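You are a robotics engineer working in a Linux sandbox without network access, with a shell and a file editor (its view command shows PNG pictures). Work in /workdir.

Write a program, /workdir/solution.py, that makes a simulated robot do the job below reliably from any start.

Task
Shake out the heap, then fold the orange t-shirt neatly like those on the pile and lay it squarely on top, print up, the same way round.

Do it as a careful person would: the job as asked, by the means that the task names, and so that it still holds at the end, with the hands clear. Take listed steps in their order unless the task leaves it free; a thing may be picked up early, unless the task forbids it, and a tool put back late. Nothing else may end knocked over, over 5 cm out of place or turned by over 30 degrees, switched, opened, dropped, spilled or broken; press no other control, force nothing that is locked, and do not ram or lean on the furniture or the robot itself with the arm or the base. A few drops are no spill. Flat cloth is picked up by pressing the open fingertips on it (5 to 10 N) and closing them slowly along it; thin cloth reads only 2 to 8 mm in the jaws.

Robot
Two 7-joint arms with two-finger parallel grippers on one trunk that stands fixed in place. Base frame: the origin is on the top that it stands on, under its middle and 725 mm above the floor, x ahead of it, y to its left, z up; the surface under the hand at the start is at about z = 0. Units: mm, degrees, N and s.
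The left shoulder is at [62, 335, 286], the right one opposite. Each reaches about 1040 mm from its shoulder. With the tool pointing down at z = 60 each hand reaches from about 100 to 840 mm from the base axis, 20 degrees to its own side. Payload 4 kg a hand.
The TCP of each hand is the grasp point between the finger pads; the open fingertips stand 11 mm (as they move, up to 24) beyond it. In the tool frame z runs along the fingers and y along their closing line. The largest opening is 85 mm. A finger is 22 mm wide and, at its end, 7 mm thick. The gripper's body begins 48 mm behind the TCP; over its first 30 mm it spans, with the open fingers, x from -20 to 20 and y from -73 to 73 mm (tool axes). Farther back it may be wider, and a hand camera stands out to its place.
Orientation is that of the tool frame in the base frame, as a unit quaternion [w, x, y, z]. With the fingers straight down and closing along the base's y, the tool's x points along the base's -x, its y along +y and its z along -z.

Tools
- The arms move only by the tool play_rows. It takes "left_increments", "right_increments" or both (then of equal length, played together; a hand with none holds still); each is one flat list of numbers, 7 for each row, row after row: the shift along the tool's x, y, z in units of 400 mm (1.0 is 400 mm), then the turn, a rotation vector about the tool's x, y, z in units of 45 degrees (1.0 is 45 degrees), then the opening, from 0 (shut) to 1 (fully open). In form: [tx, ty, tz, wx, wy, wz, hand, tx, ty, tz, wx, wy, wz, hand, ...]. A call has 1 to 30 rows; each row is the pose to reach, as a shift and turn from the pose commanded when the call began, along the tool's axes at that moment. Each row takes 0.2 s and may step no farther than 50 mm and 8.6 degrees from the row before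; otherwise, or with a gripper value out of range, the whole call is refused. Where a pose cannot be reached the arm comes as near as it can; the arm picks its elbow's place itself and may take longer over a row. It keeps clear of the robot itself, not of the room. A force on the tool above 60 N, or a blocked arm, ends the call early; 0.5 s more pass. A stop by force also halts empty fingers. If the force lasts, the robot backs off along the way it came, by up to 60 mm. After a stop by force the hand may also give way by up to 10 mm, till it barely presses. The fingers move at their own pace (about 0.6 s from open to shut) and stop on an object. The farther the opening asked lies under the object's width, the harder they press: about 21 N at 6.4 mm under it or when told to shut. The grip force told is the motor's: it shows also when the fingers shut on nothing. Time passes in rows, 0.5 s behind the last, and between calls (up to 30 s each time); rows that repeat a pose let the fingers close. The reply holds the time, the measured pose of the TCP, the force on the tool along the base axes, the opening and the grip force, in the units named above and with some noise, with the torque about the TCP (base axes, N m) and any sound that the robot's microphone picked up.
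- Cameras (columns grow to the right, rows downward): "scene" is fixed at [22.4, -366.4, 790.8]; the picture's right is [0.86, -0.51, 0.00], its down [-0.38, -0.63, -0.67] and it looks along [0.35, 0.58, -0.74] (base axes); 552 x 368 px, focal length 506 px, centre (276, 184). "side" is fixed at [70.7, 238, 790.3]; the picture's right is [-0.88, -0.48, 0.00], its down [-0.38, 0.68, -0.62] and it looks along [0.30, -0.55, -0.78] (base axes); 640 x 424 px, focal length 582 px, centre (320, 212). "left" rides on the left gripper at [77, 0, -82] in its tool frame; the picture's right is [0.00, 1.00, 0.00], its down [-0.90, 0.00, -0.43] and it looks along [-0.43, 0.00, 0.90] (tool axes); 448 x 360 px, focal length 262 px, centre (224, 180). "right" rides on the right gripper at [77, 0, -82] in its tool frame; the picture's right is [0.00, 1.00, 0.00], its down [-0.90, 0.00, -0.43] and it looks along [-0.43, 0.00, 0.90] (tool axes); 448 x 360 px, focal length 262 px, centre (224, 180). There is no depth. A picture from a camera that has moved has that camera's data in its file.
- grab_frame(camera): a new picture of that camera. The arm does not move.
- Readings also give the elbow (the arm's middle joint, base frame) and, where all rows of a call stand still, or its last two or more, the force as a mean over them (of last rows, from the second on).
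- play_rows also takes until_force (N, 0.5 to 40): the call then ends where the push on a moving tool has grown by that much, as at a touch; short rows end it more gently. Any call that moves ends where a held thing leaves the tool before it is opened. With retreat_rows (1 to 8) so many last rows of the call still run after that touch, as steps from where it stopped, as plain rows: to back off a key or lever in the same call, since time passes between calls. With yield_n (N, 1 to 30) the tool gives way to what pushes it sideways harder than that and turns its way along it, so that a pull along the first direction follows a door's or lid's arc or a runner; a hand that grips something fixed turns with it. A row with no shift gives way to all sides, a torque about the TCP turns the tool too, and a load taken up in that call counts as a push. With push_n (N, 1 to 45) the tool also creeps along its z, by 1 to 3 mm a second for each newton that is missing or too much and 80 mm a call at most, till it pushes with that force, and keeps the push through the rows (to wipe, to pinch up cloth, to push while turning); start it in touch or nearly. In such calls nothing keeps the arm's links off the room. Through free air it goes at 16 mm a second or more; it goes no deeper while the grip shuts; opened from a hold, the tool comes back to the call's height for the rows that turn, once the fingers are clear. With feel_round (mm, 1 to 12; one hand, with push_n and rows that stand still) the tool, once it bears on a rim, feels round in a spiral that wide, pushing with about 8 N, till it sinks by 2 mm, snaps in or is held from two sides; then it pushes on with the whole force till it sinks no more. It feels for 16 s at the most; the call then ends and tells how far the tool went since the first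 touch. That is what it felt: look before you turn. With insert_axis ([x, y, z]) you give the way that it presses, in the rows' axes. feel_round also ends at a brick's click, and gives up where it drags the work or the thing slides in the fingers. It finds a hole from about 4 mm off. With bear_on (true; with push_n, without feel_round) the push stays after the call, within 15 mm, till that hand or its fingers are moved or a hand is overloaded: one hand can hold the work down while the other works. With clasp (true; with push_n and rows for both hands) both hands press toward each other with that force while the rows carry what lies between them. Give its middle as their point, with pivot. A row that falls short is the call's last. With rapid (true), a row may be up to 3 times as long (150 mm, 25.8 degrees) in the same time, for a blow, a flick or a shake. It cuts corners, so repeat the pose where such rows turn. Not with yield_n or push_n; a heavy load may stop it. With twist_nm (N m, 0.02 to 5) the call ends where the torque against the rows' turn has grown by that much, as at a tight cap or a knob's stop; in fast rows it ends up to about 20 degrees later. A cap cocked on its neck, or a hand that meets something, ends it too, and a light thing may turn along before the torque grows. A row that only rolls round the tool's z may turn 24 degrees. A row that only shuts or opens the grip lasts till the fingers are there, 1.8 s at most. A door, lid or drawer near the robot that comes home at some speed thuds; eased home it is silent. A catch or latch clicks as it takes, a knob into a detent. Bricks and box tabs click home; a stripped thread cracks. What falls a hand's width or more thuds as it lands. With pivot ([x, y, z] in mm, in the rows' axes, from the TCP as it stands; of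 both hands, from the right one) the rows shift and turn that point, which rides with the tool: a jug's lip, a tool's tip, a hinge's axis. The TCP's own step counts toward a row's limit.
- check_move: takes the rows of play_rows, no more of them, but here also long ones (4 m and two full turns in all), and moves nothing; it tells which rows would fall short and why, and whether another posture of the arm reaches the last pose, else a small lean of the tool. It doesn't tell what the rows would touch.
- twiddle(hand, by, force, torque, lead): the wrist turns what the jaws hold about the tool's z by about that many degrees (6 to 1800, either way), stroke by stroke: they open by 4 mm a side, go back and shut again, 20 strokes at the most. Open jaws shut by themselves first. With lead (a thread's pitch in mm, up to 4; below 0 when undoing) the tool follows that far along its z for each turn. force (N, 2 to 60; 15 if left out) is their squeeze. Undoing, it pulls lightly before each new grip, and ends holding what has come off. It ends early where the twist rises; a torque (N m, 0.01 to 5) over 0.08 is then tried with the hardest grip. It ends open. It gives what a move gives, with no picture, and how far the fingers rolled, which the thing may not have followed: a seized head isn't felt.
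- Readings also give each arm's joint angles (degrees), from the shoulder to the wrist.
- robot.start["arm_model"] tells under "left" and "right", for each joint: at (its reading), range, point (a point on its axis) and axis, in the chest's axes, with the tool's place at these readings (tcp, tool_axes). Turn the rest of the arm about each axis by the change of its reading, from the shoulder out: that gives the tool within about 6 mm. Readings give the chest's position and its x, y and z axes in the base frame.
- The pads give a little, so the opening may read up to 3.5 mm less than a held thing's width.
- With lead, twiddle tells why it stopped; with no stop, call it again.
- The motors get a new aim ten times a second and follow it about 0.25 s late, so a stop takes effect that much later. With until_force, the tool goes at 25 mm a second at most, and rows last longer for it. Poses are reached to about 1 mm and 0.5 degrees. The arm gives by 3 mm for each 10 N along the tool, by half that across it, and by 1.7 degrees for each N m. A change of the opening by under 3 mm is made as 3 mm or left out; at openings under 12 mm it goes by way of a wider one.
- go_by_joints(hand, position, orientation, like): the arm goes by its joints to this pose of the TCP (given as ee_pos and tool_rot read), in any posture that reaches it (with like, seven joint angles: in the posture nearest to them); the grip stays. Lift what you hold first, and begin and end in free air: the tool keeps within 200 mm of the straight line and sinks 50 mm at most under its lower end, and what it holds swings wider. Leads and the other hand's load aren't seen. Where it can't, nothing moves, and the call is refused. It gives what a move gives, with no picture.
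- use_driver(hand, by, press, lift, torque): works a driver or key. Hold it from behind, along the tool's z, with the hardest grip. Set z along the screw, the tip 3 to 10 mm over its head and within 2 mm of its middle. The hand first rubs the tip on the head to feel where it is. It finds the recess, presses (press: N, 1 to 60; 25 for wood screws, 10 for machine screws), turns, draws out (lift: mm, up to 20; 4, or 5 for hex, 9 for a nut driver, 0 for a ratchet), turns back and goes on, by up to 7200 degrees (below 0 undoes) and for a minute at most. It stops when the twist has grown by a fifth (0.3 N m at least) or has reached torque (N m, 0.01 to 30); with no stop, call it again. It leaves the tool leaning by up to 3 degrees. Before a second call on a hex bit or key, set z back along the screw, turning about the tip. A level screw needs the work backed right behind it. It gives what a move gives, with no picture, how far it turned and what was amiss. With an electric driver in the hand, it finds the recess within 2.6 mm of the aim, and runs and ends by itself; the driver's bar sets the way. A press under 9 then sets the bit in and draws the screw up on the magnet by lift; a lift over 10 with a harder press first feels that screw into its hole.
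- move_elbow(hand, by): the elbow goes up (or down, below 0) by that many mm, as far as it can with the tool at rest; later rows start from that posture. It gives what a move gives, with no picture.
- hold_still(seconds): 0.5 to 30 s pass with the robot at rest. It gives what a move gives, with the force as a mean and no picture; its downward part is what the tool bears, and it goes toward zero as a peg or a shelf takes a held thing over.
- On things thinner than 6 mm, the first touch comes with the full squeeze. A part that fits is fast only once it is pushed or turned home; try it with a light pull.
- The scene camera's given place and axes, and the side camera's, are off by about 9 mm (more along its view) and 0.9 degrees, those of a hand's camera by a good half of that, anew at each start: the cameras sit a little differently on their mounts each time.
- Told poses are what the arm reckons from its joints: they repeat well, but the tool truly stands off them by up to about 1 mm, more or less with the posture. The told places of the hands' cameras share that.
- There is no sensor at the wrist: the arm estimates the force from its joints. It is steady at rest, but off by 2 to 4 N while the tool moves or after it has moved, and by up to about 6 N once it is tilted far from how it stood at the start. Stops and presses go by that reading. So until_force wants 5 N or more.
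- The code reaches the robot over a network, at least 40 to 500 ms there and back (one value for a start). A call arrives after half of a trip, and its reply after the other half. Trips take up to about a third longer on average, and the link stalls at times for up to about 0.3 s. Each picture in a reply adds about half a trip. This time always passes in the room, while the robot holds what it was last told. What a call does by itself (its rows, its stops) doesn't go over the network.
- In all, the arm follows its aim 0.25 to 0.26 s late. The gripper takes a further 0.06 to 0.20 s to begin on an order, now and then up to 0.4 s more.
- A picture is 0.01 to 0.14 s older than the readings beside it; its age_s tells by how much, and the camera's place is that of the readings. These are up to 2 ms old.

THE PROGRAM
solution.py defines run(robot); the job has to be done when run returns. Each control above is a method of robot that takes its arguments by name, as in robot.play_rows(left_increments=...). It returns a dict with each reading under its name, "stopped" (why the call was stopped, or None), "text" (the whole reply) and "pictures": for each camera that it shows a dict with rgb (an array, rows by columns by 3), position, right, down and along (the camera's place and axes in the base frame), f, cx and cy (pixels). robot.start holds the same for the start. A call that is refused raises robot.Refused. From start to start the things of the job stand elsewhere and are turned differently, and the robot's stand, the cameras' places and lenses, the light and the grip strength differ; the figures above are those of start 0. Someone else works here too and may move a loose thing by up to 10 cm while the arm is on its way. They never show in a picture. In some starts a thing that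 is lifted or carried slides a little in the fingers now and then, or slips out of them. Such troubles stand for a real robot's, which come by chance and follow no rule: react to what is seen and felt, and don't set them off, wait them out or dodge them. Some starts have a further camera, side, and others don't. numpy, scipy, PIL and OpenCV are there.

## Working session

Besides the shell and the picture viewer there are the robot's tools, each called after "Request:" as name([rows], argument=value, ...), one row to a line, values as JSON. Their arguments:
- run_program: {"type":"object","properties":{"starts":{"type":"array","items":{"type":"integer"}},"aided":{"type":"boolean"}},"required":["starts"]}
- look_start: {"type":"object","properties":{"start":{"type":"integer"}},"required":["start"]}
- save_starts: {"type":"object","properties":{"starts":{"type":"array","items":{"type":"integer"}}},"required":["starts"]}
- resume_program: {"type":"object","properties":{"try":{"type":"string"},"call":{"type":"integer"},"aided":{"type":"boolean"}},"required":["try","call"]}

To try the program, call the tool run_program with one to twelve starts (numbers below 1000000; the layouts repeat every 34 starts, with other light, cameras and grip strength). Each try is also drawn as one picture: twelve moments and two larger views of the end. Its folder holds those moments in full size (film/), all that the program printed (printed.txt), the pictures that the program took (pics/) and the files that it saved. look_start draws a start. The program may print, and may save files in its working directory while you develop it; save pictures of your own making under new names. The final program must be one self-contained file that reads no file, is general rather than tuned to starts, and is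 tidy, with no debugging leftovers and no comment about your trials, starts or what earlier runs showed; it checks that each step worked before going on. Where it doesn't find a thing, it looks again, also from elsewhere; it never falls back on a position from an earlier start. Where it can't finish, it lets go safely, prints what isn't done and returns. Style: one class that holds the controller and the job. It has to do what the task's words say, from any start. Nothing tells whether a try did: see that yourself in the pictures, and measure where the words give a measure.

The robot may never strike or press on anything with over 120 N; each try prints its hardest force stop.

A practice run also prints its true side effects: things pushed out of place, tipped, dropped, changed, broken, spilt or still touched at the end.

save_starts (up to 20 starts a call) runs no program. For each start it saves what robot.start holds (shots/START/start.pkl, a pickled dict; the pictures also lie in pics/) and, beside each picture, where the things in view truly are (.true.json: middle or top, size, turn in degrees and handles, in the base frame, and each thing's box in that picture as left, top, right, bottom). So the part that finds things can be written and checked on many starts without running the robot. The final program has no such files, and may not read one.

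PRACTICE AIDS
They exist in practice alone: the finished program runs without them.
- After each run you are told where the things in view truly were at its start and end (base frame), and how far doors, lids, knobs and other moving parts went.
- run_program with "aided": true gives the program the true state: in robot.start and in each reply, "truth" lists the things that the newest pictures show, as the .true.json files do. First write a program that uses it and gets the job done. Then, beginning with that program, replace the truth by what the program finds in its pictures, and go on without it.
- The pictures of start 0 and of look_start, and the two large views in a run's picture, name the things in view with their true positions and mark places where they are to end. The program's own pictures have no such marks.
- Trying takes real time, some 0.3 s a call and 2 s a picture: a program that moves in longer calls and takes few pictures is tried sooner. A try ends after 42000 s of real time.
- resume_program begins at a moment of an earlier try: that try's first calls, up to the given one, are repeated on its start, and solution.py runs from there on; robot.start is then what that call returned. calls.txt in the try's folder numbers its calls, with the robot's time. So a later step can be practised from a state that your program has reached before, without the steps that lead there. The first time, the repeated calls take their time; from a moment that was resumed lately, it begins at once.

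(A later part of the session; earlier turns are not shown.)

View /tmp/b.jpg

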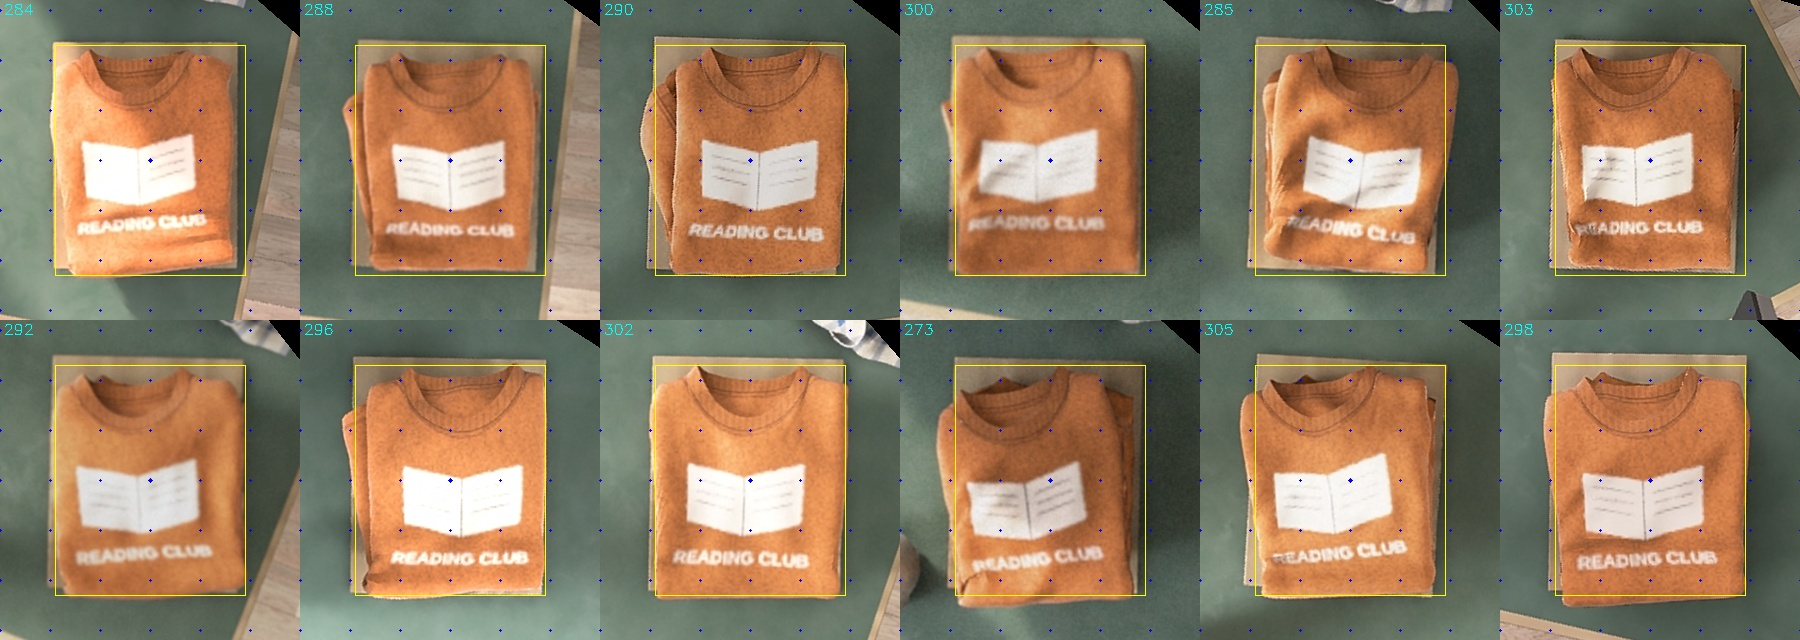

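```bash
cd /workdir; ls; ls dev; wc -l dev/main.py; sed -n 1,420p dev/main.py
```

```text
dev
pics
runs
shots
solution.py
start0
__pycache__
allfp.sh
allmock.sh
build.sh
cls.py
clv.py
colours.py
core.py
core2.py
cv.py
ed.py
ends.py
ends2.py
ends3.py
fin.py
fl.py
fp.py
hold.py
hv.py
kin.py
lay.py
lib.py
lib2.py
list.py
list2.py
list3.py
m_scene0.jpg
m_scene1.jpg
m_scene2.jpg
m_side0.jpg
m_side1.jpg
m_side2.jpg
main.py
main_009.py
main_012.py
main_013.py
main_015.py
main_016.py
main_017.py
main_020.py
main_021.py
main_022.py
mock.py
mock2.py
mont.py
mos.py
neck.py
o0.jpg
o1.jpg
o2.jpg
ortho.py
pdata.py
pick.py
piles.json
pinches.py
place.py
ptest.py
pv.py
replay.py
scat.py
score.py
shots.py
sp.py
spv.py
stages.py
sum.sh
sym.py
t.jpg
t2.jpg
t_kin.py
tc.py
tile.py
tilts.py
tv.py
variants.py
variants0.py
wall.py
wc.npz
why.py
wrap.py
wv.py
1329 dev/main.py
"""Shakes out a crumpled t-shirt, folds it like those on the pile and lays it on top of them.

Lengths are in mm and angles in degrees, in the base frame. A pose of a hand is
[x, y, z, yaw, lean x, lean y, opening], a way is a list of poses. A frame on the table is
(origin, heading), with y along the heading and x to the right of it; a shirt's frame has its
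origin in the middle of the hem and heads for the collar.
"""
from collections import namedtuple
from itertools import permutations, product

import cv2
import numpy as np
from scipy import ndimage
from scipy.spatial.transform import Rotation

HANDS = ("left", "right")
SIDE = {"left": 1, "right": -1}
OPEN, AJAR = 85.0, 26.0
FINGERTIP = 24.0
UPPER_ARM, FOREARM, HAND = 421.0, 314.0, 309.5
CAMERA = np.array([77.0, 0.0, -82.0])
# Balls (x, y, z, radius) that cover the hand, in the tool frame; RADII adds those of the arm.
HAND_BALLS = np.array([
    [0, 0, -12, 14], [0, 46, -58, 24], [0, -46, -58, 24], [0, 0, -100, 42], [80, 0, -85, 28],
    [-45, 0, -125, 24], [48, 24, -175, 30], [48, -24, -175, 30], [0, 0, -170, 46],
    [0, 0, -240, 46], [0, 0, -310, 52]], float)
RADII = np.r_[HAND_BALLS[:, 3], 45, 50, 64, 52, 52]
ELBOW_SHARE = np.r_[np.zeros(len(HAND_BALLS)), 1, 2, 3, 2, 1] / 3
CLEARANCE = 22.0
SILL_FROM_END = 680.0
PILE_RIM = np.array([10.0, 13.0])
RAISED = np.array([0, 0, 70.0, 0, 0, 0, 0])

UNSEEN, OTHER, MAT, WOOD, CLOTH = range(5)
FINGER_GREY = np.array([1.045, 1.0, 0.985])
CELL = 2.5
GRID = np.stack(np.meshgrid(np.arange(-350, 950, CELL), np.arange(-950, 650, CELL), indexing="ij"), -1)

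# The outline of half a t-shirt, in widths and lengths of the folded one.
PATTERN = np.array([(0, 0), (0.85, 0), (0.85, 1.12), (1.05, 1.12), (1.2, 1.42), (0.8, 1.7), (0.3, 1.88), (0, 1.88)])

# How a hand may stand during a gesture: least, most and best value and the cost of a degree off it, for
# the half turn of the hand, its yaw, and its pitch and lean at the pinch, aloft and at the release.
FOLDING = np.array([(0, 1, 0.5, 0), (-25, 25, 0, 0.15), (-35, 35, 0, 0.06), (-3, 2, 0, 0.5), (-50, 50, 0, 0.02),
                    (-40, 45, 5, 0.02), (-45, 45, 0, 0.05), (-25, 45, 30, 0.08)]).T
HANGING = np.array([(0, 1, 0.5, 0), (-25, 25, 0, 0.15), (-35, 35, 0, 0.06), (-3, 2, 0, 0.5), (-60, 60, 0, 0.03),
                    (-65, 65, 0, 0.02), (-45, 45, 0, 0.04), (-45, 45, 20, 0.04)]).T
CARRYING = np.array([(0, 1, 0.5, 0), (-20, 20, 0, 0.15), (-30, 30, 0, 0.1), (-3, 2, 0, 0.5), (-80, 80, 0, 0.015),
                     (-70, 70, 10, 0.015), (-55, 55, 0, 0.05), (-45, 55, 20, 0.06)]).T
BALANCING = np.array([(0, 1, 0.5, 0), (-8, 8, 0, 0.3), (-6, 6, 0, 0.3), (-3, 2, 0, 0.5), (-6, 6, 0, 0.3),
                      (-50, 50, -10, 0.015), (-6, 6, 0, 0.3), (-20, 50, 28, 0.08)]).T

CUFF_INSET, CUFF_SPAN, CUFF_DRAG = 24, 420, 50
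HEM_DRAG, DIP = 55, 290
INSET, FOLD_LIFT, OVERSHOOT, EDGE_TIP, PRESS = 26, 0.9, 10, 3, 8
HALF_INSET, HALF_TIP, HEM_SHORT = 28, 6, 26
CARRY_LANDING, CARRY_TAUT = 16, 3

# A way to hold the folded shirt: at which end (0 is the collar's, 180 the fold's), how far from its sides (None is
# one hand in the middle), how deep and how far tipped the pinch is, how far the free end is dragged on the pile,
# the shares of the pile's width to fold the hem and the shoulders to, and what choosing it costs.
Hold = namedtuple("Hold", "end margins inset tip drag widths cost")
BY_FOLD = Hold(180, (38, 38), 36, 8, 50, (0.93, 0.9), 0)
BY_SHOULDERS = Hold(0, (12, 12), 32, 10, 25, (0.96, 0.96), 30)
HOLDS = [BY_FOLD, BY_FOLD._replace(margins=(24, 24), cost=10), BY_FOLD._replace(margins=(12, 12), cost=20), BY_SHOULDERS]
ONE_HANDED = BY_FOLD._replace(margins=None, widths=(1.0, 1.0), cost=110)
ATTEMPTS, HALT = 3, True
ALL_LAYERS = 4.6


def unit(angle):
    return np.stack([np.cos(np.radians(angle)), np.sin(np.radians(angle))], -1)


def bearing(v):
    return np.degrees(np.arctan2(v[..., 1], v[..., 0]))


def wrap(angle):
    return (angle + 180) % 360 - 180


def left_of(v):
    return np.stack([-v[..., 1], v[..., 0]], -1)


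def norm(v):
    return np.sqrt((v * v).sum(-1))


def over(x):
    return np.maximum(x, 0)


def dear(want):
    """What a want of margin costs."""
    return want + want ** 2 / 12


def acos(x):
    return np.degrees(np.arccos(np.clip(x, -1, 1)))


def world(frame, points):
    return frame[0] + np.asarray(points) @ unit(frame[1] + np.array([-90, 0]))


def local(frame, points):
    return (points - frame[0]) @ unit(frame[1] + np.array([-90, 0])).T


def swung(pivot, start, end, shares):
    """Points on the way from one place to another, round a pivot."""
    a, b, shares = start - pivot, end - pivot, np.array(shares)
    return pivot + (norm(a) + shares * (norm(b) - norm(a)))[:, None] * unit(bearing(a) + shares * wrap(bearing(b) - bearing(a)))


def axis_of(points):
    """The bearing of the line along which these points spread the most."""
    return bearing(np.linalg.eigh(np.cov(points.T))[1][:, 1])


def lookup(chart, points):
    index = np.clip(np.round((points - GRID[0, 0]) / CELL).astype(int), 0, np.array(chart.shape) - 1)
    return chart[index[..., 0], index[..., 1]]


def attitude(poses):
    """The tool's axes at these poses, as the columns of rotation matrices."""
    flat = poses.reshape(-1, 7)
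    zero = np.zeros(len(flat))
    lean = Rotation.from_rotvec(np.c_[-flat[:, 5], flat[:, 4], zero], degrees=True)
    yaw = Rotation.from_rotvec(np.c_[zero, zero, flat[:, 3]], degrees=True)
    return ((lean * yaw).as_matrix() * [-1, 1, -1]).reshape(*poses.shape[:-1], 3, 3)


def as_pose(place, axes, opening):
    lean = unit(bearing(-axes[:, 2])) * acos(-axes[2, 2])
    upright = Rotation.from_rotvec([lean[1], -lean[0], 0], degrees=True).apply(-axes[:, 0])
    return np.r_[place, bearing(upright), lean, opening]


def drawn_back(poses, by):
    """These poses, moved back along the fingers."""
    poses = np.array(poses, float)
    poses[..., :3] -= by * attitude(poses)[..., 2]
    return poses


def gesture(path, tilts):
    """Ways of a hand, one for each row of tilts, whose fingertips follow a path, with approach and retreat.

    The path's rows are x, y, z, the bearing of the closing line, the stage (0 at the pinch,
    1 aloft, 2 at the release), the opening and by how much the outer finger is tipped down.
    """
    closing = unit(path[:, 3])
    blend = over(1 - np.abs(path[:, 4] - np.arange(3)[:, None]))
    ways = np.zeros((len(tilts), len(path), 7))
    ways[..., :3], ways[..., 6] = path[:, :3], path[:, 5]
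    ways[..., 3] = path[:, 3] + 90 + 180 * np.round(tilts[:, :1]) + tilts[:, 1:2]
    pitch, lean = tilts[:, 2::2] @ blend, tilts[:, 3::2] @ blend - path[:, 6]
    ways[..., 4:6] = pitch[..., None] * left_of(closing) + lean[..., None] * closing
    ways = drawn_back(ways, FINGERTIP)
    before, after = drawn_back(ways[:, :1], 45), drawn_back(ways[:, -1:], 40)
    after[..., 6] = AJAR
    return np.concatenate([before + RAISED, before, ways, after, after + RAISED], 1)


def between(ways, step, turn):
    """These ways with poses put in, so that all move together in steps no longer than those given."""
    legs = np.diff(ways, axis=-2)
    lean, yaw = norm(legs[..., 4:6]), np.abs(legs[..., 3])
    need = np.maximum(norm(legs[..., :3]) / step, (np.hypot(yaw, lean) + 0.3 * np.minimum(yaw, lean)) / turn)
    counts = np.ceil(need.max(tuple(range(need.ndim - 1)))).clip(1).astype(int)
    poses = [ways[..., k, :] + legs[..., k, :] * (i + 1) / n for k, n in enumerate(counts) for i in range(n)]
    return np.stack([ways[..., 0, :]] + poses, -2)


def white_balance(picture):
    """The gains that give the grey fingers, the darkest things at the picture's foot, their usual colour."""
    foot = cv2.GaussianBlur(picture["rgb"].astype(np.float32), (0, 0), 1.5)[-70:].reshape(-1, 3)
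    low, high = np.percentile(foot.sum(1), (8, 28))
    fingers = foot[(foot.sum(1) >= low) & (foot.sum(1) <= high)].mean(0)
    return FINGER_GREY * fingers[1] / fingers


def classify(picture):
    """What each pixel shows, told by its colour."""
    rgb = cv2.GaussianBlur(picture["rgb"].astype(np.float32) / 255, (0, 0), 0.9)
    light, red, yellow = cv2.split(cv2.cvtColor(rgb, cv2.COLOR_RGB2Lab))
    warmth = np.hypot(red, yellow) / (light + 16)
    cloth = (red > np.interp(light, [20, 40, 60, 70, 78, 85], [10.5, 14.5, 17.5, 15.5, 11.5, 7])) & (yellow > red)
    if (cloth & (red > 20)).any():
        # Where sunlight saturates the red channel, only the other two tell the cloth from wood.
        spread = rgb[..., 1] - rgb[..., 2]
        glaring = spread > max(0.87 * np.percentile(spread[cloth & (red > 20)], 90), 0.24)
        cloth = np.where((rgb[..., 0] > 0.95) & (light > 78), glaring, cloth)
    mat = (red < -3) & (red < -0.3 * yellow) & (light > 12) & ((light < 80) | (rgb[..., 1] > rgb[..., 0] + 0.012) & (red < -6))
    wood = (warmth > 0.15) & (yellow > 8) & ~cloth & ~mat
    if wood.any():
        wood &= warmth > 0.65 * np.percentile(warmth[wood], 70)
    wood |= (rgb[..., 0] > 0.985) & (rgb[..., 1] > 0.95) & (yellow > 12)
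    return np.select([cloth, mat, wood], [CLOTH, MAT, WOOD], OTHER).astype(np.uint8)


def flatten(picture, height, image=None):
    """What the picture (or an image made of it) shows at each cell of the grid, taken to lie at this height."""
    ray = np.dstack([GRID, np.full(GRID.shape[:2], height)]) - picture["position"]
    scale = picture["f"] / np.maximum(ray @ picture["along"], 1.0)
    column = ray @ picture["right"] * scale + picture["cx"] - 0.5
    row = ray @ picture["down"] * scale + picture["cy"] - 0.5
    image = classify(picture) if image is None else image
    return cv2.remap(image, column.astype(np.float32), row.astype(np.float32), cv2.INTER_NEAREST)


def mosaic(pictures, height):
    """One chart of several pictures; each cell comes from the steepest view that isn't hidden."""
    charts = np.array([flatten(p, height) for p in pictures])
    doubt = np.array([norm(GRID - np.array(p["position"][:2])) for p in pictures])
    doubt += 2000 * (charts == OTHER) + 4000 * (charts == UNSEEN)
    return np.take_along_axis(charts, doubt.argmin(0)[None], 0)[0]


def patches(mask, least_area):
    """The connected parts of a mask, with their holes filled, the largest first."""
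    labels, _ = ndimage.label(ndimage.binary_opening(mask, iterations=2))
    areas = np.bincount(labels.ravel())[1:] * CELL ** 2
    return [ndimage.binary_fill_holes(labels == k + 1) for k in np.argsort(-areas) if areas[k] > least_area]


def cut_off(chart, patch):
    return (chart[ndimage.binary_dilation(patch, iterations=3)] == UNSEEN).any()


def hull(mask):
    rim = cv2.convexHull(np.argwhere(mask)[:, ::-1].astype(np.int32))
    return cv2.fillConvexPoly(np.zeros(mask.shape, np.uint8), rim, 1) > 0


def print_on(chart, patch):
    """The points of the print, a white spot well within this patch of cloth, or None."""
    depth = CELL * ndimage.distance_transform_edt(patch)
    spots = [GRID[spot] for spot in patches(patch & (chart == OTHER), 2500)]
    return next((spot for spot in spots if lookup(depth, spot.mean(0)) > 45), None)


def printed_patch(picture, height, near):
    """The points of the printed cloth nearest to a place and those of its print, or None."""
    chart = flatten(picture, height)
    found = [(patch, print_on(chart, patch)) for patch in map(hull, patches(ndimage.binary_closing(chart == CLOTH, iterations=2), 12000))]
    found = [item for item in found if item[1] is not None]
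    if not found:
        return None
    patch, printed = min(found, key=lambda item: norm(item[1].mean(0) - near))
    # In sunlight the cloth and the board under it come to look alike, but the board stays the paler.
    depth = flatten(picture, height, cv2.cvtColor(cv2.GaussianBlur(picture["rgb"], (0, 0), 0.9), cv2.COLOR_RGB2HSV)[..., 1])
    board = ndimage.binary_dilation(patch, iterations=8) & ~patch & (chart == WOOD)
    deep = depth > (np.median(depth[patch & (chart == CLOTH)]) + np.median(np.r_[depth[board], 0])) / 2
    deep = ndimage.binary_opening(deep & (chart >= WOOD) & ndimage.binary_dilation(patch, iterations=4), iterations=2)
    return GRID[hull(deep)], printed


def corners(frame, cloth, margins):
    """Where to pinch the end of the cloth that is farthest behind this frame, so far from its left and right side."""
    x, y = local(frame, cloth).T
    places = np.percentile(x[y < y.min() + 75], (2, 98)) + np.multiply(margins, (1, -1))
    return np.array([(at, y[np.abs(x - at) < 6].min()) for at in places])


class ShirtFolder:
    """Drives both arms, reads the cameras and does the job."""

    def __init__(self, robot):
        self.robot, self.now = robot, robot.start
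        chest, axes = np.array(self.now["chest position"]), np.array(self.now["chest axes"])
        self.arm, self.shoulder = {}, {}
        for hand in HANDS:
            model = self.now["arm_model"][hand]
            axis, point = np.array(model["axis"]) @ axes, np.array(model["point"]) @ axes + chest
            axis /= norm(axis)[:, None]
            self.arm[hand] = dict(
                at=np.array(model["at"]), range=np.array(model["range"]), point=point, axis=axis,
                cross=np.cross(np.eye(3), axis[:, None]), tcp=np.array(model["tcp"]) @ axes + chest,
                tool=(np.array(model["tool_axes"]) @ axes).T)
            self.shoulder[hand] = np.r_[point[0, :2], point[1, 2]]
        self.opening = {hand: OPEN for hand in HANDS}
        self.random = np.random.default_rng(0)
        self.wall = self.space = self.mat = None
        self.sill = -np.inf
        self.things = np.full(GRID.shape[:2], 1000.0)
        self.pile = self.pile_size = self.pile_print = None
        self.pile_height = 50.0
        self.cloth, self.clutter, self.print_up = None, None, False
        self.good_tilts, self.usable_holds = {}, []
        self.squint = {hand: np.zeros(2) for hand in HANDS}
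        self.gains = {hand: white_balance(self.now["pictures"][hand]) for hand in HANDS}

    # ---- readings

    def joints(self, hand):
        return np.array(self.now[hand + "_joint angles"], float)

    def rotation(self, hand):
        return Rotation.from_quat(np.roll(self.now[hand + "_tool_rot"], -1))

    def pose(self, hand):
        return as_pose(self.now[hand + "_ee_pos"], self.rotation(hand).as_matrix(), self.opening[hand])

    def holds(self, hands, thickness=0.5):
        return all(self.now[hand + "_grip_width"] > thickness for hand in hands)

    def corrected(self, hand, picture):
        """The picture without its camera's colour cast and squint."""
        curves = [np.interp(picture["rgb"][..., k], (0, 160, 255), (0, 160 * gain, 255)) for k, gain in enumerate(self.gains[hand])]
        rgb = np.dstack(curves).round().astype(np.uint8)
        return dict(picture, rgb=rgb, cx=picture["cx"] + self.squint[hand][0], cy=picture["cy"] + self.squint[hand][1])

    def picture(self, hand):
        return self.corrected(hand, self.robot.grab_frame(camera=hand)["pictures"][hand])

    # ---- the model of the arms

    def chain(self, hand, q):
        """The tool's place and axes, and each joint's point and axis, at the joint angles q."""
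        arm = self.arm[hand]
        turns = np.moveaxis(np.radians(q - arm["at"]), -1, 0)[..., None, None]
        rot, shift = np.broadcast_to(np.eye(3), q.shape[:-1] + (3, 3)), np.zeros(3)
        points, axes = [], []
        for point, axis, cross, turn in zip(arm["point"], arm["axis"], arm["cross"], turns):
            points.append(rot @ point + shift)
            axes.append(rot @ axis)
            rot = rot @ (np.eye(3) + np.sin(turn) * cross + (1 - np.cos(turn)) * (cross @ cross))
            shift = points[-1] - rot @ point
        return rot @ arm["tcp"] + shift, rot @ arm["tool"], np.stack(points, -2), np.stack(axes, -2)

    def follow(self, hand, q, place, goal):
        """The joint angles nearest to q that bring the tool to a pose close by."""
        for _ in range(2):
            tcp, tool, points, axes = self.chain(hand, q)
            error = np.concatenate([(place - tcp) / 1000, np.cross(tool, goal, axis=-2).sum(-1) / 2], -1)
            effect = np.concatenate([np.cross(axes, (tcp[..., None, :] - points) / 1000), axes], -1)
            step = effect @ np.linalg.solve(np.swapaxes(effect, -1, -2) @ effect + 1e-4 * np.eye(6), error[..., None])
            q = q + np.clip(np.degrees(step[..., 0]), -30, 30)
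        return q

    def solve(self, hand, poses):
        """The joint angles for these poses with the elbow up."""
        goal = attitude(poses)
        wrist = poses[..., :3] - HAND * goal[..., 2] - self.shoulder[hand]
        far = np.clip(norm(wrist), 200, UPPER_ARM + FOREARM - 5)
        q = np.zeros(poses.shape)
        q[..., 0] = -SIDE[hand] * bearing(wrist)
        q[..., 1] = acos(wrist[..., 2] / norm(wrist))
        q[..., 1] -= acos((UPPER_ARM ** 2 + far ** 2 - FOREARM ** 2) / (2 * UPPER_ARM * far))
        q[..., 3] = 180 - acos((UPPER_ARM ** 2 + FOREARM ** 2 - far ** 2) / (2 * UPPER_ARM * FOREARM))
        rest = np.swapaxes(self.chain(hand, q)[1], -1, -2) @ goal
        q[..., 4] = SIDE[hand] * bearing(-rest[..., :2, 2])
        q[..., 5] = acos(rest[..., 2, 2])
        q[..., 6] = -SIDE[hand] * bearing(rest[..., 2, :2])
        return self.follow(hand, q, poses[..., :3], goal)

    def track(self, hand, q, ways):
        """The joint angles along these ways, as the arm takes them from q."""
        goals, angles = attitude(ways), []
        for k in range(ways.shape[-2]):
            q = self.follow(hand, q, ways[..., k, :3], goals[..., k, :, :])
            angles.append(q)
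        return np.stack(angles, -2)

    def balls(self, hand, q):
        tcp, tool, points, _ = self.chain(hand, q)
        elbow, wrist = points[..., 3, :], points[..., 5, :]
        links = [wrist + (elbow - wrist) * t for t in (1 / 3, 2 / 3, 1)]
        links += [elbow + (self.shoulder[hand] - elbow) * t for t in (1 / 3, 2 / 3)]
        gripper = tcp[..., None, :] + HAND_BALLS[:, :3] @ np.swapaxes(tool, -1, -2)
        return np.concatenate([gripper, np.stack(links, -2)], -2)

    def room(self, hand, balls, sway):
        """How far an arm's balls keep from the wall and its sill, the robot's stand and the table's things."""
        x, y, z = np.moveaxis(balls, -1, 0)
        along, wall = np.moveaxis(-local(self.wall, balls[..., :2]), -1, 0)
        sill = np.sqrt(over(wall - 62) ** 2 + over(np.abs(z - 185) - 20) ** 2 + over(self.sill - along) ** 2)
        foot = np.sqrt(over(np.abs(x + 25) - 65) ** 2 + y ** 2 + over(z - 100) ** 2) - 32
        mast = np.hypot(np.hypot(x + 0.3 * over(z - 110), y), over(z - 900)) - 22
        gap = np.minimum.reduce([wall - sway[..., None] * ELBOW_SHARE, sill, foot, mast]) - RADII
        for side, shoulder in self.shoulder.items():
            n = len(HAND_BALLS) if side == hand else len(RADII)
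            column = np.hypot(norm(balls[..., :n, :2] - shoulder[:2]), over(z[..., :n] - shoulder[2])) - 55
            gap[..., :n] = np.minimum(gap[..., :n], np.minimum(column, norm(balls[..., :n, :] - shoulder) - 78) - RADII[:n])
        below = np.minimum(z, np.hypot(lookup(self.things, balls[..., :2]), over(z - 45))) + 15 - RADII
        return np.minimum(gap.min(-1), below[..., 1:].min(-1))

    @staticmethod
    def apart(a, b):
        square = (a * a).sum(-1)[..., :, None] + (b * b).sum(-1)[..., None, :] - 2 * a @ np.swapaxes(b, -1, -2)
        return (np.sqrt(over(square)) - RADII[:, None] - RADII).min((-1, -2))

    def ease(self, hand, q):
        """The least margin of each posture, in clearance or its worth in joint travel, and its balls."""
        low, high = self.arm[hand]["range"].T
        balls = self.balls(hand, q)
        travel = np.minimum(q - low, high - q) * [3, 3, 3, 7, 3, 4, 3]
        margins = [travel.min(-1), 2 * (q[..., 3] - 12), 14 + np.abs(q[..., 5])]
        # The elbow's place is the less certain, the farther it has swung out and the straighter the wrist is.
        sway = 2 * np.abs(q[..., 2]) + 3 * over(35 - np.abs(q[..., 5]))
        return np.minimum.reduce(margins + [self.room(hand, balls, sway)]), balls

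    # ---- planning

    def rate(self, hand, ways, bias):
        """The best of these ways for one arm: their numbers, want of margin, cost and balls."""
        count = ways.shape[1]
        timed = between(np.dstack([ways, np.tile(np.arange(count), (len(ways), 1))]), 120, 30)
        poses = timed[..., :7]
        q = self.track(hand, self.solve(hand, ways[:, 0]), poses)
        ease, balls = self.ease(hand, q)
        miss = norm(self.chain(hand, q)[0] - poses[..., :3]).max(1)
        jump = np.abs(np.diff(q, axis=1)).max((1, 2), initial=0)
        want = np.maximum.reduce([over(CLEARANCE - ease.min(1)), miss - 3, (jump - 55) / 2])
        cost = dear(want) + bias + 0.03 * over(50 - ease.min(1))
```

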